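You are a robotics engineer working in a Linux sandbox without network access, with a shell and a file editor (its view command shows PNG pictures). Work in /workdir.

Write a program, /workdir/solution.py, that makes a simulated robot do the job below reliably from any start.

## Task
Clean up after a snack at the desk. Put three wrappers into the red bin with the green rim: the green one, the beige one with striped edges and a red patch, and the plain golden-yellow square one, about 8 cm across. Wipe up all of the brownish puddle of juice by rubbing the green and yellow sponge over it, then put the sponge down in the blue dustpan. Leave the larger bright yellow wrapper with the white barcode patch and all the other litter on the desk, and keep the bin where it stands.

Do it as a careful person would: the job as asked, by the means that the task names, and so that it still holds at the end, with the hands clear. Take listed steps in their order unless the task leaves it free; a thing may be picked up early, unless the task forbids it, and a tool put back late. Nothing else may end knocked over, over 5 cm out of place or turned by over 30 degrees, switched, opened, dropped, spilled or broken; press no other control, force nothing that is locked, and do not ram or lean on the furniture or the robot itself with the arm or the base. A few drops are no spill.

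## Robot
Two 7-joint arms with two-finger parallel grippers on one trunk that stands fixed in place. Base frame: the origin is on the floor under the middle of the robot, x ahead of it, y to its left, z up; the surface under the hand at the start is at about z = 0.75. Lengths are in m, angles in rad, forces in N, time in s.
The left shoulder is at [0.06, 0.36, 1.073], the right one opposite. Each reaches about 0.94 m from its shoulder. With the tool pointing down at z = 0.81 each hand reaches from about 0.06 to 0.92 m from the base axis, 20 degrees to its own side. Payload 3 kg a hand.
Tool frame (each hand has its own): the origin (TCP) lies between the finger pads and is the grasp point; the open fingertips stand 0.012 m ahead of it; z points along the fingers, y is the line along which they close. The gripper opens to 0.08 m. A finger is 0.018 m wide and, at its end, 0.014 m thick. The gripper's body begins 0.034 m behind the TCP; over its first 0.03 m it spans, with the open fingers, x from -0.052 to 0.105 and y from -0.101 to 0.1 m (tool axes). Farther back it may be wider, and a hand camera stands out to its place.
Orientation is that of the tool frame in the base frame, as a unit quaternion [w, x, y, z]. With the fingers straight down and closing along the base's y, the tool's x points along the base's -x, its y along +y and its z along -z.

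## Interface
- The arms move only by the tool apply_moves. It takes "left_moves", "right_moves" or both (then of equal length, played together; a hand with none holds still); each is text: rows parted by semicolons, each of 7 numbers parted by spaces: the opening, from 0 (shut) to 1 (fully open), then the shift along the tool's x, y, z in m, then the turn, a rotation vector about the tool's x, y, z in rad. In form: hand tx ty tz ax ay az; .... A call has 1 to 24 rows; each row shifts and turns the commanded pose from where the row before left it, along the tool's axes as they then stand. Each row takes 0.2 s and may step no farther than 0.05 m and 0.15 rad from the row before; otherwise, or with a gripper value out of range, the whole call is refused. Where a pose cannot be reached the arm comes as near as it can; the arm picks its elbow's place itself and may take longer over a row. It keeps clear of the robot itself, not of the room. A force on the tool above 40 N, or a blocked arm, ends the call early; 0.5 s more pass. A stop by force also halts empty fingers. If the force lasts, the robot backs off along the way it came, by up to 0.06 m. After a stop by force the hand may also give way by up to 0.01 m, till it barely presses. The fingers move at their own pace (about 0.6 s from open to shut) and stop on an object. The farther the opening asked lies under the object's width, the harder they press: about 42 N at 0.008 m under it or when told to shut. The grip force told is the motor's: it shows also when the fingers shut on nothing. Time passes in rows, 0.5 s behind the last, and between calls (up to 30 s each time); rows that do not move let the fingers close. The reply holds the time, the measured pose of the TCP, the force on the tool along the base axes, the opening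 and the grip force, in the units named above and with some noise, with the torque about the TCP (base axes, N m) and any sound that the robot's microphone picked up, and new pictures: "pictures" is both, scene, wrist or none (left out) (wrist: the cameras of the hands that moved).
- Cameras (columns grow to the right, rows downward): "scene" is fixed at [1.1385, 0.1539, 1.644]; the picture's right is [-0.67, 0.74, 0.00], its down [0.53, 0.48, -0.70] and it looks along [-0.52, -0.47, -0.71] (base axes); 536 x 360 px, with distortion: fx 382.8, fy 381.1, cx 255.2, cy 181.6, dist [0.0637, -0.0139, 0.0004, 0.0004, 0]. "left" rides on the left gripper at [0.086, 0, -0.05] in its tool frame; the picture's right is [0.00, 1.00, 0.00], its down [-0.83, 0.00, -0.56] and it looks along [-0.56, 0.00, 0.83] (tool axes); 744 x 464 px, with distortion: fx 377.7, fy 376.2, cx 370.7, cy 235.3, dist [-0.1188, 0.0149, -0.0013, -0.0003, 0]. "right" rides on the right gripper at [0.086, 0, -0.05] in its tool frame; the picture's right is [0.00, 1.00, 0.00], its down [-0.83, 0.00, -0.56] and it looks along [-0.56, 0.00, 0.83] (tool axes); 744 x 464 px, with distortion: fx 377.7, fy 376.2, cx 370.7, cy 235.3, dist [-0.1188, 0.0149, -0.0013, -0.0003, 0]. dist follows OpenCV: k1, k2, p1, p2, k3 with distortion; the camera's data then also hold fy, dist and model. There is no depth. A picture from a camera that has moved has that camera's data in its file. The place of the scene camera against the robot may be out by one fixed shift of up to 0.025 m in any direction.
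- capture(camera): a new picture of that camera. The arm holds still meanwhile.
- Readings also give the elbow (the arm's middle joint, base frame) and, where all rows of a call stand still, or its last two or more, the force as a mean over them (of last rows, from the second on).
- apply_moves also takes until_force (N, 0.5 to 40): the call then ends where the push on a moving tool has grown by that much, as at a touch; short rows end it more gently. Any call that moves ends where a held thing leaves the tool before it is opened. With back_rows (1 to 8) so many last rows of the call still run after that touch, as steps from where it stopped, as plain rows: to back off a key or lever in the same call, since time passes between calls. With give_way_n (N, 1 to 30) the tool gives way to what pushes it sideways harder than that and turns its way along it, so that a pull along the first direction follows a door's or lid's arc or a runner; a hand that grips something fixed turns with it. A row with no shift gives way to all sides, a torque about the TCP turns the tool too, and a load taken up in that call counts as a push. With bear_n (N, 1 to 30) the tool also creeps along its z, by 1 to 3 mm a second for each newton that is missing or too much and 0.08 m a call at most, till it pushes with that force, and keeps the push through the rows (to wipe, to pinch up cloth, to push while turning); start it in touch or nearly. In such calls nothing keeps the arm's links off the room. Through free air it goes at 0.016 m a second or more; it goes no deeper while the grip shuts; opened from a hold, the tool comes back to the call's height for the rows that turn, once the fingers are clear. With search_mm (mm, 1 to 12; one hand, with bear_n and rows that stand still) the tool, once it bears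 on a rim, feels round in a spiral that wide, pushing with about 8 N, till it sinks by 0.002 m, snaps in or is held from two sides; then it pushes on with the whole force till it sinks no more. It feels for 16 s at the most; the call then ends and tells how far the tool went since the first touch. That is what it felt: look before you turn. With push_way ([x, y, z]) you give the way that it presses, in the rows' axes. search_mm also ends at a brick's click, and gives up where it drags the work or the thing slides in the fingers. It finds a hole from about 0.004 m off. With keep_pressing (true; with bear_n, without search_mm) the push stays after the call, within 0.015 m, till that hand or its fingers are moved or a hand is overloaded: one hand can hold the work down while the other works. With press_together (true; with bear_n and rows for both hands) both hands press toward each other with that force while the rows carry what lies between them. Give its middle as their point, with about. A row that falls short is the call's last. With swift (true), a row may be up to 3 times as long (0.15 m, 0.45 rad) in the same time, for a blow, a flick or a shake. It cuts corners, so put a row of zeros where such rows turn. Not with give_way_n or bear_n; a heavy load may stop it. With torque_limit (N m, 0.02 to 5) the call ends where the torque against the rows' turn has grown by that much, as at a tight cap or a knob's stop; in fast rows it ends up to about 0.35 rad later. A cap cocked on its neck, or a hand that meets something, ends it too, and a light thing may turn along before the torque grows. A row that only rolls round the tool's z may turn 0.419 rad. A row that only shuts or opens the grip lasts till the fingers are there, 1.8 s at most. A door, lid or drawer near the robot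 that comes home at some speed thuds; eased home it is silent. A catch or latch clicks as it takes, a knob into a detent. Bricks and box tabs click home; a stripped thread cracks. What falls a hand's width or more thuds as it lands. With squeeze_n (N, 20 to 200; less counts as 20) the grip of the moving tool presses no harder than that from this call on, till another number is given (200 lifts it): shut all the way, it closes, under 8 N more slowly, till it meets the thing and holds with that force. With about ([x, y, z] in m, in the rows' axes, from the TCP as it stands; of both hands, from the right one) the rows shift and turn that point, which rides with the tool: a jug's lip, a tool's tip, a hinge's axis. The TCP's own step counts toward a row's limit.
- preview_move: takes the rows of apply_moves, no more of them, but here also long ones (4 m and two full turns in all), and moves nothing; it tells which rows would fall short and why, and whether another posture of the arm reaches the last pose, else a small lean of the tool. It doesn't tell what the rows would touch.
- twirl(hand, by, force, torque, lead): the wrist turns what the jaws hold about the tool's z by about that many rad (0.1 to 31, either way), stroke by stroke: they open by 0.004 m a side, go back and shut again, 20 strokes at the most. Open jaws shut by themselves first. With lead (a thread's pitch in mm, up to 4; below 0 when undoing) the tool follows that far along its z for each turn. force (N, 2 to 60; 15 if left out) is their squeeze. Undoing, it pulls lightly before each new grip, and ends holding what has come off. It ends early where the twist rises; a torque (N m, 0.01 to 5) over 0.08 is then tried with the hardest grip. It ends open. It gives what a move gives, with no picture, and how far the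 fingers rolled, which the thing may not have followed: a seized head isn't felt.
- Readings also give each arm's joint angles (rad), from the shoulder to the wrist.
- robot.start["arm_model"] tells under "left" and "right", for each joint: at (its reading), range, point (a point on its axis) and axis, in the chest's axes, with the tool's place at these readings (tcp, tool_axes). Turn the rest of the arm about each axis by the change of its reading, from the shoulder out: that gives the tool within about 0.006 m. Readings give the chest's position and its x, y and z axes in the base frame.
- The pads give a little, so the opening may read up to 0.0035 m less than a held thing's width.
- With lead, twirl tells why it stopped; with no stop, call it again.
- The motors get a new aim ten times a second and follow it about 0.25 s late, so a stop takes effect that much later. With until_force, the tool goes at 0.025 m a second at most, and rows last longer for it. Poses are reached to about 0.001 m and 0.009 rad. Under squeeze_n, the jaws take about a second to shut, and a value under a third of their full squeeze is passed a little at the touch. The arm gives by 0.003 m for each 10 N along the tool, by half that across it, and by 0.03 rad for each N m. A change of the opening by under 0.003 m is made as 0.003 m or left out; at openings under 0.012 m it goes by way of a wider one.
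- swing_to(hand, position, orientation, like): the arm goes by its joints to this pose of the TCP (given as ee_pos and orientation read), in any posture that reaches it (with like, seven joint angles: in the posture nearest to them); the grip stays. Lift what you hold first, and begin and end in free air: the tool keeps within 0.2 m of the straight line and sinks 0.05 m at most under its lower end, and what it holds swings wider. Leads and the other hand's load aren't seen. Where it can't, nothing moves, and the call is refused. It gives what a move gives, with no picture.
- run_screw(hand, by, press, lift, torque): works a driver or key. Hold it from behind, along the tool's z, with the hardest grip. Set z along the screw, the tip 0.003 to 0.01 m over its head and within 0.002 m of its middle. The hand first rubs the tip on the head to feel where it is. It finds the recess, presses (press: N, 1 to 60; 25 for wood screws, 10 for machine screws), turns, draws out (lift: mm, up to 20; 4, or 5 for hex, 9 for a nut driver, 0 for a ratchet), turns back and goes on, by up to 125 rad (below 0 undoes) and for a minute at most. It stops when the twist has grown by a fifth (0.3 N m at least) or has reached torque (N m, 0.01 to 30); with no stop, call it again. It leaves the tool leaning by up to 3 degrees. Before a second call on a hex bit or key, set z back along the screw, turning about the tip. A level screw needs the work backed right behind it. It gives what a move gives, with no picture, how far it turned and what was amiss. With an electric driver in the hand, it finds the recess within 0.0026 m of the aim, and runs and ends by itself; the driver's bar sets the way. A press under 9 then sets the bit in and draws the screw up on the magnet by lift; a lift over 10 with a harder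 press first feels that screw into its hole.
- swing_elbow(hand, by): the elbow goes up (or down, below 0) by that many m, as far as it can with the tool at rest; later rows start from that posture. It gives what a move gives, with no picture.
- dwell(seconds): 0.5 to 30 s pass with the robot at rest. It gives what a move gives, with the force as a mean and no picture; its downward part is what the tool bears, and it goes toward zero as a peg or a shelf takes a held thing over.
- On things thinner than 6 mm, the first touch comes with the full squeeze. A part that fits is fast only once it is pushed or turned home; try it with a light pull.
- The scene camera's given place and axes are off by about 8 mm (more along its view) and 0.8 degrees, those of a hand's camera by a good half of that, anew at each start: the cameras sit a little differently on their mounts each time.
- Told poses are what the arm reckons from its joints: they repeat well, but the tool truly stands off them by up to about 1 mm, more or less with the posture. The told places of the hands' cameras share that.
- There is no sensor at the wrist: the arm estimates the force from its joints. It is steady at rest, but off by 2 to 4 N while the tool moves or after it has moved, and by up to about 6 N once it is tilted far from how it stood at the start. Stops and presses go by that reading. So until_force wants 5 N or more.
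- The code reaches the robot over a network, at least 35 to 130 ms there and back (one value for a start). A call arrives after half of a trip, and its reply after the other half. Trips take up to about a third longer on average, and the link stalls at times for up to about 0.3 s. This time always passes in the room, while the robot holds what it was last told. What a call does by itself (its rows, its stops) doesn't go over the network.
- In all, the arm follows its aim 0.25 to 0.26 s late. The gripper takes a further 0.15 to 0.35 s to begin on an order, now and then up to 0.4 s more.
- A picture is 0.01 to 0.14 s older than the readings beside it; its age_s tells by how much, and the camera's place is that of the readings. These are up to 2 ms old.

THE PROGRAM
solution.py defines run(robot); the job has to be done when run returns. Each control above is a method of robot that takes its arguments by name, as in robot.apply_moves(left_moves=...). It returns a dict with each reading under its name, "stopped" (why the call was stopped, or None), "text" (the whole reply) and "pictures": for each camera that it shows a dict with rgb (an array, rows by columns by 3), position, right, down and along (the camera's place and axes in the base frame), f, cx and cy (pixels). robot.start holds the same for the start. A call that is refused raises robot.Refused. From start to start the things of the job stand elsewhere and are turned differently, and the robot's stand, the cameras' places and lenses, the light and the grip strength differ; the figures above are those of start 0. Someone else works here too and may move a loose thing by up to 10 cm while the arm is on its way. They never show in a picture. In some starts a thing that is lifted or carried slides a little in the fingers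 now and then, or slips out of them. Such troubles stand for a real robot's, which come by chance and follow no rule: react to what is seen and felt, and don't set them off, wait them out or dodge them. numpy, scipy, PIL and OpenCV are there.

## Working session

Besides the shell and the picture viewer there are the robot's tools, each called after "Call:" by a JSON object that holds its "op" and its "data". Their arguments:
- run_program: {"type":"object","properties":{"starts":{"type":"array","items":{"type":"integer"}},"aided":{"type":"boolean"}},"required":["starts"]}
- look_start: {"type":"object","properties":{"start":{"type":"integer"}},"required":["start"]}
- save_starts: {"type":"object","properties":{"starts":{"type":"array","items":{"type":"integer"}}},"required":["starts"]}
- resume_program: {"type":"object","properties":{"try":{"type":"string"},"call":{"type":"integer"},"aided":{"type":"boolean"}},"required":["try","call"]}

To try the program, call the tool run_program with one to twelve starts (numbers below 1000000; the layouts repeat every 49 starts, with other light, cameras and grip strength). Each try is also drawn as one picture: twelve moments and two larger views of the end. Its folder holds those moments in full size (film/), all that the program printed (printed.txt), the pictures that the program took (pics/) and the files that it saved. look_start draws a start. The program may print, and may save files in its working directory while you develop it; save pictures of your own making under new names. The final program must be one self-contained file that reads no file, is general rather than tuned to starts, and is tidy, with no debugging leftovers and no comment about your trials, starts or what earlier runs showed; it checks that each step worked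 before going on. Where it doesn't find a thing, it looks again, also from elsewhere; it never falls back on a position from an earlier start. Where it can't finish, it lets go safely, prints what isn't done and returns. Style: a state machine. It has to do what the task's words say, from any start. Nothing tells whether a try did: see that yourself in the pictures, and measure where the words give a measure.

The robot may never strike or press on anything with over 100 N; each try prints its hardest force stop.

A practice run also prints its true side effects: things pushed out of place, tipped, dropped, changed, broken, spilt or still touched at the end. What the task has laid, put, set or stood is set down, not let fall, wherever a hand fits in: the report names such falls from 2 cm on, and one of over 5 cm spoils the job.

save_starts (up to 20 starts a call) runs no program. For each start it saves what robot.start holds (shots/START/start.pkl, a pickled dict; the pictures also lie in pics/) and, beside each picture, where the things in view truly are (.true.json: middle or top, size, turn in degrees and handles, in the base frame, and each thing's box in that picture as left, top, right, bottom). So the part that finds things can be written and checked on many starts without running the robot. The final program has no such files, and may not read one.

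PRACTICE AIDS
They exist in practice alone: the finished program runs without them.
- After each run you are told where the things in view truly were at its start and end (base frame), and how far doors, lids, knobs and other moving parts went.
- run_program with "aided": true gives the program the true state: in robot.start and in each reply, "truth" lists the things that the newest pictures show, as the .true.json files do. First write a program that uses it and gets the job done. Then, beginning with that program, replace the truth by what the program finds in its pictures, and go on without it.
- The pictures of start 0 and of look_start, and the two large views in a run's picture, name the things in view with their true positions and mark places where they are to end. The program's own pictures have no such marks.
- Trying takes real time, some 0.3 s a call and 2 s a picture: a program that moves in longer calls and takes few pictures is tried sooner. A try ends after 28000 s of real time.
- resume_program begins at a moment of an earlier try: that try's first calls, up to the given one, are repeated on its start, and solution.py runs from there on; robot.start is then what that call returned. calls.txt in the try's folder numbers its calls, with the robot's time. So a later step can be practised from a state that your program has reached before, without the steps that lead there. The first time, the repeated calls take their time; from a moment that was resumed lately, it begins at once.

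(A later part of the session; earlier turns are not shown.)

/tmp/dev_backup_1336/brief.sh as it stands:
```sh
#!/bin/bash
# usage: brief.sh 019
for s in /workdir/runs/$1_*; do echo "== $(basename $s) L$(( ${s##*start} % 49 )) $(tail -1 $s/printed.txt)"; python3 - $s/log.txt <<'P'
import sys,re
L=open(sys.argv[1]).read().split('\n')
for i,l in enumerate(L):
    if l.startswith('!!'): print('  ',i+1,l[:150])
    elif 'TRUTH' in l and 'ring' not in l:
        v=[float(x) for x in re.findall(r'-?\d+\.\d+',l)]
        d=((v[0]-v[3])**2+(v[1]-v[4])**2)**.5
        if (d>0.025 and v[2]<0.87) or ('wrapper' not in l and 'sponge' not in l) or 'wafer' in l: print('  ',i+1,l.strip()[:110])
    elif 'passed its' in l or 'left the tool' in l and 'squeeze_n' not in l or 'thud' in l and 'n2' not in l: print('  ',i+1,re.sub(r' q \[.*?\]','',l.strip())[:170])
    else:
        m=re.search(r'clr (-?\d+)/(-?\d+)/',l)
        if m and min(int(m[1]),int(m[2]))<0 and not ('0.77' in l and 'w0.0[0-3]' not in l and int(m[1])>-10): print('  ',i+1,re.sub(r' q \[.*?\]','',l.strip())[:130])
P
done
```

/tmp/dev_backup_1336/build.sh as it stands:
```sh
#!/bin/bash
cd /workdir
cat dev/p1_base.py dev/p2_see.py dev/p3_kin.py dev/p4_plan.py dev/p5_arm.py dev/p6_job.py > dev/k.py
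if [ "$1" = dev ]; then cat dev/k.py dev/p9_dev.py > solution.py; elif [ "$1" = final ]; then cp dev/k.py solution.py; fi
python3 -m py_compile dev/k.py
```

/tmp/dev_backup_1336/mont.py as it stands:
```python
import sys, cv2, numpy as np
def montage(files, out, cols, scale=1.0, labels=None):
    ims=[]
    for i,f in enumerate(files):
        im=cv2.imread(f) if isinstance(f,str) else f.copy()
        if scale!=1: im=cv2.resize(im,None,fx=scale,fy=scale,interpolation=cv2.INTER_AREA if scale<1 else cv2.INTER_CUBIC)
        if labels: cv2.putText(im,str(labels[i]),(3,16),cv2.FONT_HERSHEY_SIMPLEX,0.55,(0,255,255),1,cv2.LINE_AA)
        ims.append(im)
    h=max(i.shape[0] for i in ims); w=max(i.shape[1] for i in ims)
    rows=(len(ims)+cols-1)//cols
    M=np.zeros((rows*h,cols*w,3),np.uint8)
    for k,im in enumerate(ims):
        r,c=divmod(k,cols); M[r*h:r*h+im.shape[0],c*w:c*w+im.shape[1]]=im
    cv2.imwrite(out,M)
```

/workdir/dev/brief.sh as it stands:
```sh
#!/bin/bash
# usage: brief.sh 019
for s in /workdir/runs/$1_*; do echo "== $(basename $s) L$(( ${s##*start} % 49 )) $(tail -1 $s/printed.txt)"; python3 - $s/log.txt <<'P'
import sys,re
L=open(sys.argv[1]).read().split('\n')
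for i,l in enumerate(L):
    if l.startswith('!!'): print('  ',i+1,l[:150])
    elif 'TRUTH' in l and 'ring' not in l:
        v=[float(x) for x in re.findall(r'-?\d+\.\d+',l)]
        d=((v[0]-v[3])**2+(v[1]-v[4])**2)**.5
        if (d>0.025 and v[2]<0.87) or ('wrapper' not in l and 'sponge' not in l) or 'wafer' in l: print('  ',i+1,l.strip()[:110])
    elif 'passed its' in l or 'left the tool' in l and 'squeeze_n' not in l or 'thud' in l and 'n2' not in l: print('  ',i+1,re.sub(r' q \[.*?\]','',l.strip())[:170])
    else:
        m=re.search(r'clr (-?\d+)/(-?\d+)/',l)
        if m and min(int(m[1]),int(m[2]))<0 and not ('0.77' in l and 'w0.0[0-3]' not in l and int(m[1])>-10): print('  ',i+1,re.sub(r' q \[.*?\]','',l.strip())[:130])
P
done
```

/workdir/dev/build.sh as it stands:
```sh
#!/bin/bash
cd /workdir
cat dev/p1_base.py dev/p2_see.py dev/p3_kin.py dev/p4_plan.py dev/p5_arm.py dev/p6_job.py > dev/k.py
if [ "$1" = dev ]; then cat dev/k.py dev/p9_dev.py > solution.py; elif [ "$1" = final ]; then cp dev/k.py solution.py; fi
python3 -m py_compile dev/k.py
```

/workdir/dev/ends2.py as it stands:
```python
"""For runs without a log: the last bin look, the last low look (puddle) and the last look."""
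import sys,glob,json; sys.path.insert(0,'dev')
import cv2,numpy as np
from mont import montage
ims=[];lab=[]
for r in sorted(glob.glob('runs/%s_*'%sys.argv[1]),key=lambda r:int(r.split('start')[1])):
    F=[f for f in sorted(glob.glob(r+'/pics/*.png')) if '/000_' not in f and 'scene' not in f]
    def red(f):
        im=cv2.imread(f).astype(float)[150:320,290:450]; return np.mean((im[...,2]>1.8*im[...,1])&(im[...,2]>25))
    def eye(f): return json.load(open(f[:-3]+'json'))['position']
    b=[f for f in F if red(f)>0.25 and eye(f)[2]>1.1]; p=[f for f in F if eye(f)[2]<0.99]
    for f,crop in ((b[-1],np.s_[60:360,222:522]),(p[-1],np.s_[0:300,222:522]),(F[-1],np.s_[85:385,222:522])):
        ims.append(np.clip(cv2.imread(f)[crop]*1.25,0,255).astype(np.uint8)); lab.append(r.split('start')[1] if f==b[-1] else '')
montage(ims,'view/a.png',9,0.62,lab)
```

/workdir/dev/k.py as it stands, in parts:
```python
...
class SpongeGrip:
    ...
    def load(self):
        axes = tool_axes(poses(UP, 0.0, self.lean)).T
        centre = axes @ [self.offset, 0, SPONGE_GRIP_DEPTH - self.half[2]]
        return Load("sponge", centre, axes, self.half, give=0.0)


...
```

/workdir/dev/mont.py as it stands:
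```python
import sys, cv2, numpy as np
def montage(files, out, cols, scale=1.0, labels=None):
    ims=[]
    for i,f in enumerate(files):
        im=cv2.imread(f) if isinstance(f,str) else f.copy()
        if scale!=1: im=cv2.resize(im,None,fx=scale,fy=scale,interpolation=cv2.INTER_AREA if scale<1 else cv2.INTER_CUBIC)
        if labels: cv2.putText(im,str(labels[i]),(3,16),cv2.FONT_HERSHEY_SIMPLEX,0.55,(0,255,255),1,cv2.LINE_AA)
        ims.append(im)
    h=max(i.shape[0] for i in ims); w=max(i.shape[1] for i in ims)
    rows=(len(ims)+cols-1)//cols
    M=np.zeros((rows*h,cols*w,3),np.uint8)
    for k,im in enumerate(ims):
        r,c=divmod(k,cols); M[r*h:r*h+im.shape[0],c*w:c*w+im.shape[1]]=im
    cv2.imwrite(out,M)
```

```bash
cd /workdir; dev/brief.sh 050; for r in runs/050_*; do echo $r; sed -n '/^CHECK_PUDDLE/,/^STOW/p' $r/log.txt | grep DEBUG | tr '\n' ' '; grep "plan_sponge_grip\|plan_stow" $r/log.txt | tail -2 | cut -c1-190; done; python3 dev/ends2.py 050
```

```text
== 050_start9850 L1 t=207 calls=94 cpu=31
== 050_start9852 L3 t=195 calls=89 cpu=29
== 050_start9855 L6 t=212 calls=87 cpu=27
== 050_start9858 L9 t=200 calls=89 cpu=29
== 050_start9869 L20 t=207 calls=87 cpu=28
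== 050_start9885 L36 t=196 calls=88 cpu=26
runs/050_start9850
  DEBUG (0, 221, 1006)   DEBUG (0, 52, 1006)   plan_sponge_grip r cost 4.4 [0.505 -0.188 0.776 1.990 -0.043 -0.044] {'lean': -0.023, 'offset': -0.012, 'roll': 0.057} 0.4s
  plan_stow r cost 4.9 [0.843 -0.486 0.792 -0.334 0.178 0.012] {'x': -0.002, 'y': -0.029, 'tilt': 0.187, 'roll': 0.07, 'offset': -0.012} 0.4s
runs/050_start9852
  DEBUG (0, 127, 1061)   DEBUG (0, 0, 1061)   plan_sponge_grip r cost 0.5 [0.560 -0.162 0.776 1.626 0.048 -0.176] {'lean': -0.178, 'offset': -0.012, 'roll': -0.039} 0.4s
  plan_stow r cost 1.1 [0.845 -0.523 0.782 -2.008 0.105 0.110] {'x': -0.0, 'y': -0.006, 'tilt': 0.034, 'roll': 0.048, 'offset': -0.012} 0.5s
runs/050_start9855
  DEBUG (0, 136, 996)   DEBUG (0, 0, 996)   plan_sponge_grip r cost 2.9 [0.720 0.135 0.776 1.870 -0.107 0.463] {'lean': 0.474, 'offset': -0.012, 'roll': -0.034} 0.4s
  plan_stow r cost 5.4 [0.938 -0.215 0.790 0.020 0.637 -0.050] {'x': -0.0, 'y': -0.024, 'tilt': 0.161, 'roll': -0.063, 'offset': -0.012} 0.5s
runs/050_start9858
  DEBUG (0, 42, 1032)   plan_sponge_grip r cost 4.0 [0.612 -0.192 0.776 1.648 0.094 -0.474] {'lean': -0.48, 'offset': -0.012, 'roll': -0.058} 0.4s
  plan_stow r cost 2.0 [0.832 -0.594 0.780 -2.208 0.302 0.397] {'x': -0.0, 'y': 0.002, 'tilt': -0.018, 'roll': 0.006, 'offset': -0.012} 0.4s
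runs/050_start9869
  DEBUG (0, 97, 1019)   plan_sponge_grip r cost 0.1 [0.538 -0.224 0.776 0.311 0.304 0.096] {'lean': 0.319, 'offset': -0.012, 'roll': -0.002} 0.4s
  plan_stow r cost 8.1 [0.910 -0.569 0.797 0.532 0.544 0.175] {'x': 0.014, 'y': -0.026, 'tilt': 0.238, 'roll': -0.125, 'offset': -0.012} 0.5s
runs/050_start9885
  DEBUG (0, 133, 1019)   DEBUG (0, 5, 1019)   plan_sponge_grip r cost 1.7 [0.530 -0.179 0.776 1.654 0.049 -0.468] {'lean': -0.47, 'offset': -0.012, 'roll': -0.01} 0.4s
  plan_stow r cost 1.8 [0.734 -0.635 0.779 -1.558 0.003 0.469] {'x': 0.001, 'y': 0.0, 'tilt': 0.002, 'roll': 0.009, 'offset': -0.012} 0.3s
```

View /workdir/view/a.png

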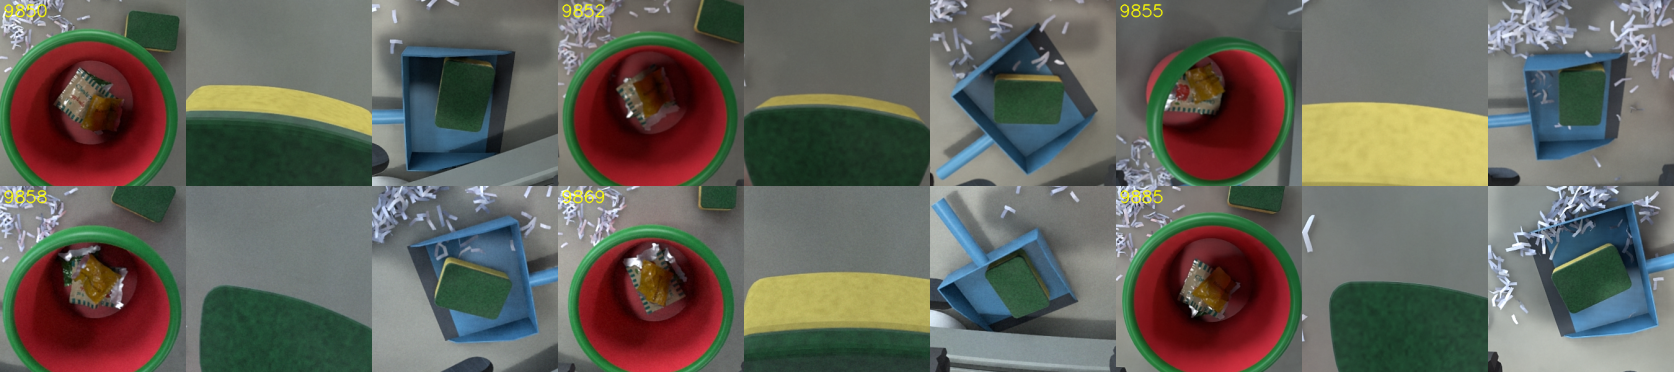

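```bash
cd /workdir; grep -A12 -m1 "^CHECK_BIN green" runs/050_start9855/log.txt | grep DEBUG; dev/build.sh final; cp solution.py dev/final_051.py; wc -l solution.py; awk 'length>100' solution.py | wc -l; python3 -m pyflakes solution.py 2>&1 | head; grep -n "open(\|truth\|\.json\|pickle\|print(" solution.py; cat dev/p5_arm.py; sed -n 1,92p dev/p2_see.py
```

```text
  DEBUG [0.0, 4.8, 0.0, 170.4, 5.6, 0.0, 0.2, 0.0, 0.5, 0.0, 0.0, 0.1]
1780 solution.py
0
python3.13: No module named pyflakes
1420:                print(f"{state.name}: {trouble}")
1425:                print(f"Not done: {complaint}.")
# ------------------------------------------------------------------------------------- motion

MOST_ROWS = 24


class Arm:
    """One arm with its hand: where it is, what it holds, and its moves."""

    def __init__(self, robot, side):
        self.robot, self.side, self.reading = robot, side, robot.start
        self.kinematics = Kinematics(robot.start, side)
        self.opening = FULL_OPENING
        self.load = None
        shoulder = self.kinematics.shoulder
        self.rest = poses([shoulder[0] + 0.32, 1.2 * shoulder[1], DESK + 0.45], 0.0)

    def read(self, name):
        return np.array(self.reading[f"{self.side}_{name}"], float)

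    @property
    def rotation(self):
        return Rotation.from_quat(np.roll(self.read("orientation"), -1)).as_matrix()

    @property
    def pose(self):
        position, fingers = self.read("ee_pos"), self.rotation[:, 2]
        lean = fingers[:2] / np.sinc(np.arccos(min(-fingers[2], 1.0)) / np.pi)
        upright = tool_axes(np.r_[position, 0.0, lean])
        about = self.kinematics.yaw_at(position, self.read("joint angles")[6])
        yaw = about + wrapped(np.arctan2(upright[:, 0] @ self.rotation[:, 1],
                                         upright[:, 1] @ self.rotation[:, 1]) - about)
        return np.r_[position, yaw, lean]

    def flipped(self):
        """Whether the wrist has turned over, which leaves its joints little room."""
        return abs(self.read("joint angles")[4]) > np.pi / 2

    def presses(self, force):
        """Whether the fingers press this hard; a lower reading is taken again at rest."""
        if self.read("grasp_force") < force:
            self.play([self.pose] * 3)
        return self.read("grasp_force") >= force

    def holds(self):
        """Whether something keeps the fingers from closing as far as they were told."""
        return self.read("gripper_width") > 0.0003 and self.presses(1.5)

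    def play(self, path, **options):
        """Runs one row for each pose of the path; returns why it was stopped, if it was."""
        position, rotation, rows = self.read("ee_pos"), self.rotation, []
        for pose, axes in zip(path, tool_axes(np.asarray(path))):
            row = [self.opening / FULL_OPENING, *rotation.T @ (pose[:3] - position),
                   *Rotation.from_matrix(rotation.T @ axes).as_rotvec()]
            rows.append(" ".join(f"{value:.5f}" for value in row))
            position, rotation = pose[:3], axes
        moves = {f"{self.side}_moves": "; ".join(rows)}
        self.reading = self.robot.apply_moves(**moves, pictures="none", **options)
        return self.reading["stopped"]

    def steps_to(self, goal, step):
        change = goal - self.pose
        count = max(np.linalg.norm(change[:3]) / step,
                    (abs(change[3]) + np.linalg.norm(change[4:])) / 0.13)
        return np.linspace(self.pose, goal, int(count) + 2)[1:]

    def follow(self, path):
        """Plays a path, and makes sure that nothing was in its way and the load is still there."""
        stopped = self.play(path) or ""
        slipped = "left the tool" in stopped
        # One layer of foil is too thin to show in the opening.
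        if self.load is not None and not self.holds() and (slipped or self.opening > 0):
            name, self.load = self.load.name, None
            raise Trouble(f"the {name} slipped out")
        if stopped and not slipped:
            raise Trouble(f"the arm was stopped: {stopped}")

    def move(self, goal, step):
        """Goes straight to a pose in rows of this length."""
        misses = 0
        while misses < 3:
            path = self.steps_to(goal, step)
            self.follow(path[:MOST_ROWS])
            if spans(self.pose, goal) < 0.006:
                return
            misses += len(path) <= MOST_ROWS or spans(self.pose, path[MOST_ROWS - 1]) > 0.02
        raise OutOfReach("the arm fell short")

    def hop(self, height):
        self.move(raised(self.pose, height), 0.015)

    def travel(self, goal, berth):
        for pose in route(self, goal, berth):
            tight = berth.clearance(np.linspace(self.pose, pose, 20)).min() < 0.025
            self.move(pose, 0.02 if tight else 0.035)

    def raise_elbow(self):
        """Brings an elbow that has drifted aside back up to where the plans take it to be."""
        planned = self.kinematics.solve(self.pose[None])[0].joints[0, 3]
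        for _ in range(3):
            elbow = self.read("elbow")
            if elbow[2] < planned[2] and np.linalg.norm(elbow - planned) > 0.04:
                with suppress(self.robot.Refused):
                    self.reading = self.robot.swing_elbow(hand=self.side, by=0.1)

    def unflip(self):
        """Leans the hand out, aside and upright again, which rolls a flipped wrist back."""
        pose, side = self.pose, np.sign(self.read("joint angles")[4])
        aim = bearing(pose[:3] - self.kinematics.shoulder)
        for ahead, aside, height in ((0.55, 0.1, 0.08), (0.45, 0.45, 0.08), (0.1, 0.5, 0.08),
                                     (0.0, 0.3, 0.13)):
            lean = along(aim, ahead, side * aside)[:2]
            self.move(np.r_[pose[:2], DESK + height, pose[3], lean], 0.02)

    def touch_down(self, expected, beyond, force=5):
        """Sinks till it feels resistance, `beyond` the pose at most; returns how far over it."""
        heights = np.r_[np.arange(0.1, 0.004, -0.005), np.arange(0.003, -beyond - 0.001, -0.0015)]
        for _ in range(3):
            path = [raised(expected, h) for h in heights if expected[2] + h < self.pose[2] - 0.0005]
            stopped = path and self.play(path[:MOST_ROWS], until_force=force)
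            if not stopped or self.pose[2] < expected[2] + 0.003:
                break
        return self.pose[2] - expected[2]

    def set_fingers(self, opening, **options):
        self.opening = opening
        for _ in range(3):
            before = self.read("gripper_width")
            stopped = self.play([self.pose] * 2, **options)
            width = self.read("gripper_width")
            if not stopped and min(abs(width - before), abs(width - opening)) < 0.005:
                break

    def let_go(self, opening=FULL_OPENING):
        self.load = None
        self.set_fingers(opening)

    def picture(self):
        return self.robot.capture(camera=self.side)["pictures"][self.side]


# -------------------------------------------------------------------------------------- sight

UNSEEN, PLAIN, BARE, RED, GREEN, TEAL, YELLOW, BEIGE, BROWN, BLUE, PINK, PALE = range(12)

# Hue (degrees), saturation and brightness once the bare desk has been made white.
COLOURS = [
    (BEIGE, (25, 75), (0.13, 0.42), (0.95, 9)),
    (BEIGE, (25, 110), (0.06, 0.42), (1.25, 9)),
    (RED, (335, 372), (0.45, 1), (0.10, 9)),
    (GREEN, (85, 162), (0.24, 1), (0.15, 9)),
    (TEAL, (162, 194), (0.20, 1), (0.35, 9)),
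    (YELLOW, (38, 72), (0.42, 1), (0.45, 9)),
    (BROWN, (17, 38), (0.33, 1), (0.45, 9)),
    (BLUE, (194, 230), (0.34, 1), (0.25, 9)),
    (PINK, (295, 340), (0.24, 0.6), (0.90, 9)),
]

# For each flat thing, the others that can be taken for it when only a part of them shows.
LOOK_ALIKES = {"green wrapper": ["sponge"], "beige wrapper": ["large wrapper"],
               "golden wrapper": ["sponge", "large wrapper"], "puddle": ["sponge"]}

# A chart is a picture redrawn on a level plane: its rows run along x, its columns along y.
CELL = 0.002
CHART_ORIGIN = np.array([0.1, -0.9])
CHART = CHART_ORIGIN + CELL * np.stack(np.mgrid[:600, :750], axis=-1).astype(np.float32)


def disc(radius):
    size = 2 * int(round(radius / CELL)) + 1
    return cv2.getStructuringElement(cv2.MORPH_ELLIPSE, (size, size))


def grown(mask, radius):
    return cv2.dilate(mask.astype(np.uint8), disc(radius)) > 0


def shrunk(mask, radius):
    return cv2.erode(mask.astype(np.uint8), disc(radius)) > 0


def blobs(mask, least_area):
    """The connected parts of a chart mask, the largest first."""
    _, index, stats, _ = cv2.connectedComponentsWithStats(mask.astype(np.uint8))
    areas = stats[1:, cv2.CC_STAT_AREA] * CELL ** 2
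    return [index == k + 1 for k in np.argsort(-areas) if areas[k] >= least_area]


def convex(mask):
    hull = np.zeros(mask.shape, np.uint8)
    cv2.fillConvexPoly(hull, cv2.convexHull(cv2.findNonZero(mask.astype(np.uint8))), 1)
    return hull > 0


def pixels_of(picture, local):
    """Where points, given in the camera's axes, lie in its picture."""
    k1, k2, p1, p2, k3 = (float(k) for k in picture["dist"])
    depth = np.maximum(local[..., 2], 1e-3)
    x, y = np.clip(local[..., 0] / depth, -2, 2), np.clip(local[..., 1] / depth, -2, 2)
    r2 = x * x + y * y
    scale = np.maximum(1 + r2 * (k1 + r2 * (k2 + r2 * k3)), 0.7)
    across = x * scale + 2 * p1 * x * y + p2 * (r2 + 2 * x * x)
    down = y * scale + p1 * (r2 + 2 * y * y) + 2 * p2 * x * y
    return np.stack([picture["cx"] + picture["f"] * across,
                     picture["cy"] + picture["fy"] * down], axis=-1)


def hand_pixels(picture, points, shift):
    """Where points of the tool frame lie in the picture of a camera `shift` off its told place."""
    sine, cosine = np.sin(CAMERA_SLANT), np.cos(CAMERA_SLANT)
    axes = np.array([[0, 1, 0], [-cosine, 0, -sine], [-sine, 0, cosine]])
    return pixels_of(picture, (points - CAMERA_PLACE) @ axes.T - shift)


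def find_camera_shift(picture):
    """How well the open fingers show, and how far they put the camera off its told place."""
    brightness = np.log(cv2.GaussianBlur(picture["rgb"].mean(axis=2), (0, 0), 0.8) + 1)
    outline = chain(*FINGER_OUTLINE, spacing=0.0015)
    inward = heading(bearing(np.gradient(outline, axis=0)) - np.pi / 2)[:, :2]
    shift = np.zeros(3)
    for step, count, gap in ((0.0015, 8, 0.0012), (0.0004, 5, 0.0005)):
        y, z = np.stack([outline + gap * inward, outline - gap * inward]).T
        points = np.vstack([np.stack([FINGER_SIDE + 0 * y, y * s, z], axis=-1) for s in (-1, 1)])
        offsets = step * np.arange(-count, count + 1)
        shifts = shift + np.stack(combinations(offsets, offsets, 1.6 * offsets), axis=1)
        columns, rows = hand_pixels(picture, points, shifts[:, None, None]).T
        inside, outside = ndimage.map_coordinates(brightness, [rows, columns], order=1,
                                                  mode="nearest")
        contrast = np.clip(inside - outside, -0.3, 0.8).mean(axis=0)
        shift = shifts[contrast.argmax()]
    return contrast.max(), shift
```

```bash
cd /workdir; sed -n 168,412p dev/p2_see.py; sed -n 451,516p dev/p2_see.py
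```

```text
        canvas = np.zeros(self.labels.shape, np.uint8)
        cosine, sine = np.cos(pose[2]), np.sin(pose[2])
        for points, colour in parts:
            level = points[:, :2] @ [[cosine, sine], [-sine, cosine]] + pose[:2] - self.eye[:2]
            stretch = (self.eye[2] - self.z) / np.maximum(self.eye[2] - points[:, 2:], 0.01)
            cells = (self.eye[:2] + level * stretch - self.origin)[:, ::-1] / CELL
            cv2.fillConvexPoly(canvas, cv2.convexHull(np.int32(cells * 16)), colour, shift=4)
        return canvas

    def tally(self, parts, pose):
        """How many cells agree with the model, how many are in view, and how many it has."""
        canvas = self.draw(parts, pose)
        coloured = canvas > PLAIN
        return (np.count_nonzero(coloured & (canvas == self.labels)),
                np.count_nonzero(coloured & self.seen), np.count_nonzero(coloured))

    def cost(self, parts, pose):
        agree, in_view, _ = self.tally(parts, pose)
        return in_view - 2 * agree

    def judge(self, parts, pose):
        """The share of the model's visible part that agrees, and the share that is in view."""
        agree, in_view, whole = self.tally(parts, pose)
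        return agree / max(in_view, 1), in_view / max(whole, 1)

    def best(self, parts, starts, keep=3):
        """The best pose, as x, y and yaw, that is reached from the most promising starts."""
        def refine(pose):
            simplex = np.vstack([pose, pose + np.diag([0.012, 0.012, 0.15])])
            return optimize.minimize(lambda p: self.cost(parts, p), pose, method="Nelder-Mead",
                                     options={"initial_simplex": simplex, "xatol": 1e-3,
                                              "fatol": 1, "maxfev": 150})

        starts = sorted(starts, key=lambda pose: self.cost(parts, pose))[:keep]
        return refine(min(map(refine, starts), key=lambda found: found.fun).x).x

    def silhouette(self, parts, pose):
        mask = np.zeros(CHART.shape[:2], bool)
        mask[self.window] = self.draw(parts, pose) > 0
        return mask


@dataclass
class Sighting:
    """Where a thing was seen; `doubt` grows with the range and with how much of it was hidden."""
    centre: np.ndarray
    doubt: float
    whole: bool = True
    yaw: float = 0.0
    half: np.ndarray = None
    mask: np.ndarray = field(default=None, repr=False)


def sighting(view, centre, share_seen, **more):
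    reach = np.linalg.norm(centre - view.eye)
    doubt = 0.002 + 0.012 * reach ** 2 / (view.eye[2] - centre[2]) + 0.03 * (1 - share_seen)
    return Sighting(centre, doubt, share_seen > 0.9, **more)


def starts_around(seed, offsets, yaws):
    x, y, yaw = combinations(offsets, offsets, yaws)
    return list(np.stack([seed[0] + x, seed[1] + y, yaw], axis=1))


def find_bin(view):
    if view.eye[2] < BIN_TOP + 0.07:
        return None
    labels = view.chart(view.labels, BIN_TOP)
    radii = np.hypot(*np.mgrid[-30:31, -30:31]) * 2 * CELL
    rim, mouth = (radii > BIN_MOUTH) & (radii < BIN_RIM), radii < BIN_MOUTH
    match = sum(cv2.filter2D(np.float32(labels[::2, ::2] == colour), -1, shape / shape.sum())
                for colour, shape in ((GREEN, rim), (RED, mouth)))
    if match.max() < 0.55:
        return None
    seed = CHART[::2, ::2][np.unravel_index(match.argmax(), match.shape)]
    circles = [(0.072, DESK), (0.095, BIN_TOP - 0.028), (BIN_RIM, BIN_TOP - 0.026),
               (0.108, BIN_TOP - 0.005), (BIN_MOUTH, BIN_TOP - 0.005)]
    foot, neck, skirt, crown, inner = (ring((0, 0), r, z, 0.02) for r, z in circles)
    parts = [(np.vstack([foot, neck]), RED), (np.vstack([skirt, crown]), GREEN), (inner, RED)]
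    fit = Fit(view, labels, BIN_TOP, seed, 0.16)
    pose = fit.best(parts, [np.r_[seed, 0.0]])
    agreement, share = fit.judge(parts, pose)
    if agreement < 0.7 or share < 0.35:
        return None
    return sighting(view, at_height(pose, BIN_TOP), share)


def find_tumbler(view):
    """The tall tumbler, by its pink cap."""
    if view.eye[2] < CAP_HEIGHT + 0.12:
        return None
    labels = view.chart(view.labels, CAP_HEIGHT)
    for cap in blobs(shrunk(labels == PINK, 0.006), 0.0002):
        if cap.sum() * CELL ** 2 < 0.004 and (labels[grown(cap, 0.06)] == TEAL).sum() > 40:
            share = np.mean(labels[grown(cap, 0.02)] != UNSEEN)
            return sighting(view, at_height(CHART[cap].mean(axis=0), CAP_HEIGHT), share)
    return None


def find_rail(view):
    """The rail along the desk's back, by the straight lower edge of the reddish board above it."""
    if view.eye[2] < RAIL_TOP + 0.25:
        return None
    labels = view.chart(view.labels, RAIL_TOP)
    redness = view.chart(np.log(view.rgb[..., 0] / view.rgb[..., 1]), RAIL_TOP)
    plain = np.isin(labels, (PLAIN, BARE, BEIGE, PALE))[::2, ::2]
    points, redness = CHART[::2, ::2][plain], redness[::2, ::2][plain]
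    best = (0.1, None)
    for yaw in np.linspace(-0.3, 0.3, 31):
        rows = ((points @ heading(yaw)[:2] + 0.5) / (2 * CELL)).astype(int)
        count, total = (ndimage.uniform_filter1d(np.bincount(rows, weights, 500).astype(float), 5)
                        for weights in (None, redness))
        mean = total / np.maximum(count, 1)
        step = np.where(np.minimum(count[6:], count[:-6]) > 60, mean[6:] - mean[:-6], 0)
        if step.max() > best[0]:
            edge = points[np.abs(rows - step.argmax() - 3) <= 1].mean(axis=0)
            front = at_height(edge, RAIL_TOP) - 0.042 * heading(yaw)
            best = (step.max(), sighting(view, front, 1.0, yaw=yaw))
    return best[1]


def pan_parts():
    (x, y), floor, top = PAN_HALF, DESK + PAN_FLOOR, DESK + PAN_WALL
    sides = [np.array([[-x, s, DESK], [-x, s, DESK + 0.008], [x - 0.028, s, top], [x, s, top],
                       [x, s, DESK]]) for s in (-y, y)]
    parts = [corners([-x + PAN_LIP, -y, floor], [x, y, floor]), corners([x, -y, DESK], [x, y, top]),
             corners([x, -0.008, top - 0.019], [x + PAN_HANDLE, 0.008, top - 0.004]), *sides]
    return [(points, BLUE) for points in parts]


def find_pan(view, labels, known):
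    """The dustpan, part of which the sponge may hide.

    A view of under half of it can only bear out the place where it is known to be.
    """
    parts, labels = pan_parts(), np.where(np.isin(labels, (GREEN, YELLOW)), UNSEEN, labels)
    before = [] if known is None else [np.r_[known.centre[:2], known.yaw]]
    for blob in blobs(shrunk(labels == BLUE, 0.004), 0.003)[:2]:
        seed = CHART[blob].mean(axis=0)
        fit = Fit(view, labels, DESK, seed, 0.26)
        starts = starts_around(seed, [-0.03, 0, 0.03], np.arange(0, 2 * np.pi, np.pi / 12))
        for pose, least_share in zip([fit.best(parts, starts + before, keep=6)] + before,
                                     (0.55, 0.2)):
            (agreement, share), mask = fit.judge(parts, pose), fit.silhouette(parts, pose)
            if agreement > 0.65 and share > least_share and mask[blob].mean() > 0.85:
                return sighting(view, at_height(pose, DESK), share, yaw=pose[2], mask=mask)
    return None


def sponge_models():
    """The sponge lying green side up, green side down, and on its long edge."""
    (x, y, z), pad = SPONGE_HALF, 0.007
    top = DESK + 2 * z
    upright = [(corners([-x, -y, DESK], [x, y, top]), YELLOW),
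               (corners([-x, -y, top - pad], [x, y, top]), GREEN)]
    flipped = [(corners([-x, -y, DESK], [x, y, DESK + pad]), GREEN),
               (corners([-x, -y, DESK + pad], [x, y, top]), YELLOW)]
    foam = (corners([-x, -z, DESK], [x, z - pad, DESK + 2 * y]), YELLOW)
    scourer = (corners([-x, z - pad, DESK], [x, z, DESK + 2 * y]), GREEN)
    on_edge = SPONGE_HALF[[0, 2, 1]]
    return [(upright, SPONGE_HALF), (flipped, SPONGE_HALF),
            ([foam, scourer], on_edge), ([scourer, foam], on_edge)]


def find_sponge(view, labels):
    """The sponge is the box of its size whose faces are evenly coloured, unlike crumpled foil."""
    labels = np.where((labels == BEIGE) & view.chart(view.hsv[..., 1] > 0.26), YELLOW, labels)
    coloured = np.isin(labels, (GREEN, YELLOW))
    even = coloured & view.chart(view.smooth)
    best = (0.0, None)
    for blob in blobs(shrunk(even, 0.004), 0.0005)[:3]:
        seed = CHART[blob].mean(axis=0)
        fit = Fit(view, labels, DESK, seed, 0.14)
        under = seed + (view.eye[:2] - seed) * 2 * SPONGE_HALF[2] / (view.eye[2] - DESK)
        starts = starts_around(under, [-0.012, 0, 0.012], np.arange(0, 2 * np.pi, np.pi / 8))
        for parts, half in sponge_models():
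            pose = fit.best(parts, starts, keep=2)
            (agreement, share), mask = fit.judge(parts, pose), fit.silhouette(parts, pose)
            fringe = grown(mask, 0.010) & ~grown(mask, 0.004) & (labels != UNSEEN)
            quality = agreement - 0.5 * coloured[fringe].sum() / max(fringe.sum(), 1)
            if quality > max(best[0], 0.72) and share > 0.6:
                best = (quality, sighting(view, at_height(pose, DESK + half[2]), share,
                                          yaw=pose[2], half=half, mask=mask))
            if quality > 0.85 and share > 0.6:
                return best[1]
    return best[1]


def flat_sighting(view, labels, mask):
    share = 1 - 2 * np.mean(labels[grown(mask, 0.006) & ~mask] == UNSEEN)
    centre = CHART[mask].mean(axis=0)
    centre += (view.eye[:2] - centre) * 0.005 / (view.eye[2] - DESK)
    return sighting(view, at_height(centre, DESK), share, mask=mask)


def patches(view, labels, colours, gap):
    """Flat patches of these colours on the desk, bridged over gaps, each with its area."""
    mask = shrunk(grown(np.isin(labels, colours), gap), gap)
    for blob in map(convex, blobs(grown(shrunk(mask, 0.004), 0.004), 0.001)):
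        if np.count_nonzero(labels[grown(blob, 0.03) & ~blob] == BARE) * CELL ** 2 > 0.0005:
            yield flat_sighting(view, labels, blob), blob.sum() * CELL ** 2


def find_flat_things(view, labels):
    """The wrappers and the puddle.

    The two yellow wrappers differ in length. The beige one has only small print on its back,
    which tells it from glare on the desk.
    """
    found = {}
    saturation, even = view.chart(view.hsv[..., 1].copy()), view.chart(view.smooth)
    for thing, area in patches(view, labels, (GREEN,), 0.006):
        if 0.0018 < area < 0.007 and thing.whole and np.mean(even[thing.mask]) < 0.4:
            found.setdefault("green wrapper", thing)
    for thing, area in patches(view, labels, (YELLOW,), 0.004):
        length = max(cv2.minAreaRect(np.float32(CHART[thing.mask]))[1])
        if length > 0.1:
            if 0.0066 < area < 0.013:
                found.setdefault("large wrapper", thing)
        elif area > 0.0024 and thing.whole and np.median(saturation[thing.mask]) > 0.6:
            found.setdefault("golden wrapper", thing)
    for ground in ((BEIGE, PALE), (BEIGE,)):
        for thing, area in patches(view, labels, (TEAL, RED, *ground), 0.008):
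            teal, red, beige = (np.mean(labels[thing.mask] == c) for c in (TEAL, RED, BEIGE))
            marks = sum((0.015 < teal < 0.4, 0.015 < red < 0.4, beige > 0.2))
            face_down = beige > 0.65 and np.mean(even[thing.mask]) < 0.75
            if 0.003 < area < 0.013 and (marks >= 2 or face_down):
                found.setdefault("beige wrapper", thing)
    for thing, area in patches(view, labels, (BROWN,), 0.002):
        if area < 0.02 and np.mean(labels[thing.mask] == BROWN) > 0.7:
            found.setdefault("puddle", thing)
    return found


def bin_contents(view, mouth):
    """The area of each colour that shows through the bin's mouth."""
    inside = level_distance(CHART, mouth) < BIN_MOUTH - 0.014
    return np.bincount(view.chart(view.labels, BIN_TOP)[inside], minlength=PALE + 1) * CELL ** 2


def covered(contents):
    """The area within the bin's mouth that is seen to be other than the bin's own red."""
    return contents.sum() - contents[RED] - contents[UNSEEN]


    def _take_in_small_things(self, view, labels, seen):
        """Only with an empty hand: a load could be taken for something on the desk."""
        self.bare |= shrunk(labels == BARE, 0.01)
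        self._note(seen, "sponge", find_sponge(view, labels))
        if "sponge" in seen:
            labels[grown(seen["sponge"].mask, 0.004)] = PLAIN
        for name, thing in find_flat_things(view, labels).items():
            if all(level_distance(thing.centre, self.things[other].centre) > 0.045
                   for other in LOOK_ALIKES.get(name, ()) if other in self.things):
                self._note(seen, name, thing)

    def _desk_colour(self, side, view):
        """The colour of the bare desk in this picture, which stands for the light's colour."""
        colours = view.chart(view.rgb)
        usable = view.chart(view.smooth & view.free)
        if not self.bare.any():
            usable &= level_distance(CHART, view.eye + 0.25 * heading(0.0)) < 0.25
        else:
            usable &= self.bare
        if side in self.desk_colour:
            ratio = np.log(colours[usable] / self.desk_colour[side])
            usable[usable] = (np.ptp(ratio, axis=1) < 0.25) & (np.abs(ratio[:, 1]) < 0.6)
        if usable.sum() * CELL ** 2 > 0.004:
            colour = np.median(colours[usable], axis=0)
            self.desk_colour.setdefault(side, colour)
            return colour
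        return self.desk_colour.get(side, np.median(view.rgb[view.smooth], axis=0))

    def _note(self, seen, name, thing):
        """A sighting replaces the older one if it is surer, or if the thing has moved."""
        if thing is None:
            return
        seen[name], old = thing, self.things.get(name)
        if (old is None or thing.doubt <= old.doubt
                or old.doubt + thing.doubt < level_distance(old.centre, thing.centre) < 0.2):
            self.things[name] = thing

    def _note_rail(self, rail):
        """The rail cannot move, so the median of its sightings counts."""
        if rail is not None:
            self.rails.append(rail)
            self.rails.sort(key=lambda seen: seen.centre @ heading(seen.yaw))
            self.things["rail"] = self.rails[(len(self.rails) - 1) // 2]

    def bare_now(self):
        """The part of the desk that was seen bare and that nothing has come to lie on since."""
        masks = [thing.mask for thing in self.things.values() if thing.mask is not None]
        return self.bare & ~np.any(masks, axis=0)

    def desk_chart(self, view):
        """The colour labels on the desk's plane, without what the tall things hide."""
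        labels = view.chart(view.labels)
        for name, *cylinder in (("bin", 0.088, DESK, BIN_TOP), ("bin", 0.101, DESK + 0.08, BIN_TOP),
                                ("bin", BIN_RIM + 0.006, BIN_TOP - 0.035, BIN_TOP),
                                ("tumbler", 0.07, DESK, CAP_HEIGHT + 0.04)):
            if name in self.things:
                labels[view.behind(self.things[name].centre, *cylinder)] = UNSEEN
        if "rail" in self.things:
            rail = self.things["rail"]
            ahead = heading(rail.yaw)[:2]
            gap = (rail.centre[:2] - view.eye[:2]) @ ahead
            stretch = (view.eye[2] - DESK) / max(view.eye[2] - DESK - 0.057, 0.01)
            labels[(CHART - view.eye[:2]) @ ahead > min(gap * stretch, gap + 0.1)] = UNSEEN
        return labels
```

Call:
{"op": "run_program", "data": {"starts": [60271,60276,60278,60279,60281,60284,60285,60287,60290,60291,60292,60295]}}

```text
start 60271: the program ran to its end; ended at 204 s after 93 calls; force stops 0; side effects: none; picture: runs/051_start60271/film.png
truly, at the start (base frame, m): toffee wrapper middle [0.271, -0.08, 0.757], turned 16.0 degrees; red bin middle [0.68, -0.25, 0.849], turned -90.0 degrees; pea snack wrapper middle [0.482, -0.065, 0.755], turned 86.0 degrees; cake wrapper middle [0.659, 0.016, 0.754], turned 88.0 degrees; sponge middle [0.509, -0.197, 0.766]; desk dustpan middle [0.84, -0.544, 0.778], turned -113.0 degrees; pink star cap middle [0.928, -0.084, 0.994], turned -90.0 degrees; green bin ring middle [0.68, -0.25, 0.938], turned -90.0 degrees; cupcake lid middle [0.927, -0.084, 0.87], turned -90.0 degrees
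truly, at the end (base frame, m): red bin middle [0.68, -0.25, 0.849], turned -90.0 degrees; cake wrapper middle [0.675, -0.243, 0.761]; sponge middle [0.842, -0.486, 0.769]; desk dustpan middle [0.84, -0.544, 0.778], turned -114.0 degrees; green bin ring middle [0.68, -0.25, 0.938], turned -90.0 degrees

start 60276: the program ran to its end; ended at 207 s after 86 calls; force stops 0; side effects: none; picture: runs/051_start60276/film.png
truly, at the start (base frame, m): toffee wrapper middle [0.632, 0.319, 0.757], turned -129.0 degrees; red bin middle [0.93, 0.05, 0.849], turned -90.0 degrees; pea snack wrapper middle [0.757, 0.3, 0.755], turned 36.0 degrees; cake wrapper middle [0.916, 0.251, 0.754], turned -158.0 degrees; sponge middle [0.724, 0.124, 0.766]; desk dustpan middle [0.956, -0.268, 0.778], turned -89.0 degrees
truly, at the end (base frame, m): toffee wrapper middle [0.948, 0.059, 0.772]; red bin middle [0.93, 0.05, 0.849], turned -90.0 degrees; pea snack wrapper middle [0.937, 0.032, 0.758]; cake wrapper middle [0.926, 0.045, 0.763]; sponge middle [0.926, -0.216, 0.769], turned 5.0 degrees; desk dustpan middle [0.956, -0.268, 0.778], turned -89.0 degrees

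start 60278: the program ran to its end; ended at 191 s after 85 calls; force stops 0; side effects: none; picture: runs/051_start60278/film.png
truly, at the start (base frame, m): toffee wrapper middle [0.265, -0.085, 0.757], turned 43.0 degrees; red bin middle [0.68, -0.25, 0.849], turned -90.0 degrees; pea snack wrapper middle [0.472, -0.042, 0.755], turned -116.0 degrees; cake wrapper middle [0.662, -0.021, 0.754], turned -168.0 degrees; sponge middle [0.459, -0.233, 0.766]; desk dustpan middle [0.707, -0.634, 0.778], turned -13.0 degrees; green bin ring middle [0.68, -0.25, 0.938], turned -90.0 degrees; wafer wrapper middle [0.42, -0.393, 0.756], turned -39.0 degrees; pink star cap middle [0.928, -0.084, 0.994], turned -90.0 degrees
truly, at the end (base frame, m): toffee wrapper middle [0.676, -0.247, 0.777]; red bin middle [0.68, -0.25, 0.849], turned -90.0 degrees; pea snack wrapper middle [0.715, -0.257, 0.759]; cake wrapper middle [0.669, -0.251, 0.762]; sponge middle [0.658, -0.622, 0.769], turned -18.0 degrees; desk dustpan middle [0.707, -0.634, 0.778], turned -13.0 degrees; green bin ring middle [0.68, -0.25, 0.938], turned -90.0 degrees

start 60279: the program ran to its end; ended at 212 s after 88 calls; force stops 0; side effects: none; picture: runs/051_start60279/film.png
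truly, at the start (base frame, m): toffee wrapper middle [0.348, -0.041, 0.757], turned 160.0 degrees; red bin middle [0.78, -0.25, 0.849], turned -90.0 degrees; pea snack wrapper middle [0.461, 0.022, 0.755], turned 69.0 degrees; cake wrapper middle [0.82, -0.023, 0.754], turned 101.0 degrees; sponge middle [0.61, -0.203, 0.766]; desk dustpan middle [0.858, -0.535, 0.778], turned 75.0 degrees; green bin ring middle [0.78, -0.25, 0.938], turned -90.0 degrees; wafer wrapper middle [0.52, -0.393, 0.756], turned -39.0 degrees
truly, at the end (base frame, m): red bin middle [0.78, -0.25, 0.849], turned -90.0 degrees; pea snack wrapper middle [0.755, -0.255, 0.758]; cake wrapper middle [0.777, -0.236, 0.765]; sponge middle [0.837, -0.585, 0.769], turned 41.0 degrees; desk dustpan middle [0.858, -0.535, 0.778], turned 75.0 degrees

start 60281: the program ran to its end; ended at 208 s after 94 calls; force stops 0; side effects: none; picture: runs/051_start60281/film.png
truly, at the start (base frame, m): toffee wrapper middle [0.308, 0.033, 0.757], turned 12.0 degrees; red bin middle [0.68, -0.25, 0.849], turned -90.0 degrees; pea snack wrapper middle [0.548, -0.045, 0.755], turned 129.0 degrees; cake wrapper middle [0.736, -0.013, 0.754], turned 149.0 degrees; sponge middle [0.497, -0.18, 0.766]; desk dustpan middle [0.707, -0.507, 0.778], turned -86.0 degrees; green bin ring middle [0.68, -0.25, 0.938], turned -90.0 degrees
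truly, at the end (base frame, m): toffee wrapper middle [0.677, -0.244, 0.78]; red bin middle [0.68, -0.25, 0.849], turned -90.0 degrees; pea snack wrapper middle [0.687, -0.259, 0.758]; cake wrapper middle [0.686, -0.253, 0.763]; sponge middle [0.7, -0.452, 0.769], turned 90.0 degrees; desk dustpan middle [0.707, -0.507, 0.778], turned -86.0 degrees; green bin ring middle [0.68, -0.25, 0.938], turned -90.0 degrees

start 60284: the program ran to its end; ended at 192 s after 83 calls; force stops 0; side effects: none; picture: runs/051_start60284/film.png
truly, at the start (base frame, m): toffee wrapper middle [0.333, -0.065, 0.757], turned 117.0 degrees; red bin middle [0.746, -0.298, 0.849], turned -91.0 degrees; pea snack wrapper middle [0.53, -0.07, 0.755], turned -107.0 degrees; cake wrapper middle [0.827, -0.096, 0.754], turned -59.0 degrees; sponge middle [0.511, -0.27, 0.766]; desk dustpan middle [0.793, -0.589, 0.778], turned 111.0 degrees; green bin ring middle [0.746, -0.298, 0.938], turned -91.0 degrees
truly, at the end (base frame, m): toffee wrapper middle [0.74, -0.3, 0.774]; red bin middle [0.746, -0.298, 0.849], turned -91.0 degrees; pea snack wrapper middle [0.75, -0.315, 0.758]; cake wrapper middle [0.739, -0.298, 0.765]; sponge middle [0.803, -0.636, 0.769], turned 115.0 degrees; desk dustpan middle [0.793, -0.589, 0.778], turned 111.0 degrees

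start 60285: the program ran to its end; ended at 189 s after 84 calls; force stops 0; side effects: none; picture: runs/051_start60285/film.png
truly, at the start (base frame, m): toffee wrapper middle [0.331, -0.02, 0.757], turned 50.0 degrees; red bin middle [0.706, -0.274, 0.849], turned 177.0 degrees; pea snack wrapper middle [0.549, -0.027, 0.755], turned 13.0 degrees; cake wrapper middle [0.801, 0.001, 0.754], turned 33.0 degrees; sponge middle [0.518, -0.229, 0.766]; desk dustpan middle [0.803, -0.57, 0.778], turned -30.0 degrees; green bin ring middle [0.706, -0.274, 0.938], turned 177.0 degrees; wafer wrapper middle [0.47, -0.393, 0.756], turned -39.0 degrees
truly, at the end (base frame, m): toffee wrapper middle [0.698, -0.266, 0.775]; red bin middle [0.706, -0.274, 0.849], turned 177.0 degrees; pea snack wrapper middle [0.714, -0.295, 0.758]; cake wrapper middle [0.709, -0.269, 0.762]; sponge middle [0.754, -0.547, 0.769], turned -11.0 degrees; desk dustpan middle [0.803, -0.57, 0.778], turned -30.0 degrees; green bin ring middle [0.706, -0.274, 0.938], turned 177.0 degrees

start 60287: the program ran to its end; ended at 205 s after 90 calls; force stops 0; side effects: none; picture: runs/051_start60287/film.png
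truly, at the start (base frame, m): toffee wrapper middle [0.354, -0.05, 0.757], turned -44.0 degrees; red bin middle [0.73, -0.3, 0.849], turned -90.0 degrees; pea snack wrapper middle [0.539, -0.085, 0.755], turned 6.0 degrees; cake wrapper middle [0.752, -0.06, 0.754], turned -75.0 degrees; sponge middle [0.545, -0.265, 0.766]; desk dustpan middle [0.758, -0.549, 0.778], turned -88.0 degrees; green bin ring middle [0.73, -0.3, 0.938], turned -90.0 degrees
truly, at the end (base frame, m): toffee wrapper middle [0.75, -0.31, 0.781]; red bin middle [0.73, -0.3, 0.849], turned -90.0 degrees; pea snack wrapper middle [0.735, -0.323, 0.757]; cake wrapper middle [0.737, -0.291, 0.763]; sponge middle [0.754, -0.497, 0.769], turned 97.0 degrees; desk dustpan middle [0.758, -0.549, 0.778], turned -88.0 degrees

start 60290: the program ran to its end; ended at 194 s after 85 calls; force stops 0; side effects: none; picture: runs/051_start60290/film.png
truly, at the start (base frame, m): toffee wrapper middle [0.296, -0.034, 0.757], turned -114.0 degrees; red bin middle [0.747, -0.279, 0.849], turned 175.0 degrees; pea snack wrapper middle [0.502, -0.017, 0.755], turned 13.0 degrees; cake wrapper middle [0.832, -0.044, 0.754], turned -121.0 degrees; sponge middle [0.525, -0.227, 0.766]; desk dustpan middle [0.879, -0.613, 0.778], turned -149.0 degrees; green bin ring middle [0.747, -0.279, 0.938], turned 175.0 degrees
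truly, at the end (base frame, m): red bin middle [0.747, -0.279, 0.849], turned 175.0 degrees; pea snack wrapper middle [0.724, -0.252, 0.759]; cake wrapper middle [0.751, -0.278, 0.761]; sponge middle [0.904, -0.57, 0.769], turned -1.0 degrees; desk dustpan middle [0.879, -0.613, 0.778], turned -149.0 degrees

start 60291: the program ran to its end; ended at 205 s after 84 calls; force stops 0; side effects: none; picture: runs/051_start60291/film.png
truly, at the start (base frame, m): toffee wrapper middle [0.43, 0.026, 0.757], turned 64.0 degrees; red bin middle [0.83, -0.262, 0.849], turned 86.0 degrees; pea snack wrapper middle [0.596, -0.05, 0.755], turned -132.0 degrees; cake wrapper middle [0.881, -0.072, 0.754], turned 180.0 degrees; sponge middle [0.598, -0.208, 0.766]; desk dustpan middle [0.851, -0.56, 0.778], turned 25.0 degrees
truly, at the end (base frame, m): toffee wrapper middle [0.81, -0.252, 0.777]; red bin middle [0.83, -0.262, 0.849], turned 86.0 degrees; pea snack wrapper middle [0.834, -0.274, 0.759]; cake wrapper middle [0.822, -0.264, 0.767]; sponge middle [0.803, -0.581, 0.769]; desk dustpan middle [0.851, -0.56, 0.778], turned 25.0 degrees

start 60292: the program ran to its end; ended at 192 s after 85 calls; force stops 0; side effects: none; picture: runs/051_start60292/film.png
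truly, at the start (base frame, m): toffee wrapper middle [0.474, -0.094, 0.757], turned 77.0 degrees; red bin middle [0.786, -0.235, 0.849], turned -113.0 degrees; pea snack wrapper middle [0.731, -0.012, 0.755], turned -40.0 degrees; cake wrapper middle [0.858, 0.014, 0.754], turned -101.0 degrees; sponge middle [0.57, -0.216, 0.766]; desk dustpan middle [0.876, -0.561, 0.778], turned 110.0 degrees
truly, at the end (base frame, m): toffee wrapper middle [0.757, -0.216, 0.772]; red bin middle [0.786, -0.235, 0.849], turned -113.0 degrees; pea snack wrapper middle [0.784, -0.265, 0.758]; cake wrapper middle [0.786, -0.241, 0.763]; sponge middle [0.873, -0.614, 0.769], turned 140.0 degrees; desk dustpan middle [0.876, -0.561, 0.778], turned 110.0 degrees

start 60295: the program ran to its end; ended at 200 s after 87 calls; force stops 0; side effects: none; picture: runs/051_start60295/film.png
truly, at the start (base frame, m): toffee wrapper middle [0.258, -0.065, 0.757], turned -123.0 degrees; red bin middle [0.68, -0.25, 0.849], turned -90.0 degrees; pea snack wrapper middle [0.588, -0.074, 0.755], turned 75.0 degrees; cake wrapper middle [0.756, -0.052, 0.754], turned 162.0 degrees; sponge middle [0.507, -0.219, 0.766]; desk dustpan middle [0.813, -0.543, 0.778], turned 176.0 degrees; green bin ring middle [0.68, -0.25, 0.938], turned -90.0 degrees; wafer wrapper middle [0.42, -0.393, 0.756], turned -39.0 degrees
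truly, at the end (base frame, m): toffee wrapper middle [0.687, -0.241, 0.775]; red bin middle [0.68, -0.25, 0.849], turned -90.0 degrees; pea snack wrapper middle [0.664, -0.263, 0.758]; cake wrapper middle [0.686, -0.258, 0.762]; sponge middle [0.852, -0.541, 0.769]; desk dustpan middle [0.813, -0.543, 0.778], turned 176.0 degrees; green bin ring middle [0.68, -0.25, 0.938], turned -90.0 degrees
```

```bash
cd /workdir; cat runs/051_*/printed.txt | head; ls runs/051_start60271 runs/051_start60271/film; python3 dev/ends2.py 051; python3 - <<'P'
import sys,glob,json; sys.path.insert(0,'dev')
import cv2,numpy as np
from mont import montage
ims=[];lab=[]
for s in (60271,60279,60290):
    F=[f for f in sorted(glob.glob('runs/051_start%d/pics/*.png'%s)) if '/000_' not in f and 'scene' not in f]
    def red(f):
        im=cv2.imread(f).astype(float)[150:320,290:450]; return np.mean((im[...,2]>1.8*im[...,1])&(im[...,2]>25))
    def eye(f): return json.load(open(f[:-3]+'json'))['position']
    b=[f for f in F if red(f)>0.25 and eye(f)[2]>1.1][-7:]
    while len(b)<7: b=[b[0]]+b
    for f in b:
        ims.append(np.clip(cv2.imread(f)[60:360,222:522]*1.3,0,255).astype(np.uint8)); lab.append('%d %s'%(s,f.split('/')[-1][:3]))
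montage(ims,'view/b.png',7,0.75,lab)
P
```

```text
runs/051_start60271:
calls.txt
film
film.png
pics
printed.txt
solution.py

runs/051_start60271/film:
00_0s.png
01_16s.png
02_34s.png
03_47s.png
04_60s.png
05_77s.png
06_93s.png
07_115s.png
08_135s.png
09_156s.png
10_188s.png
11_204s.png
```

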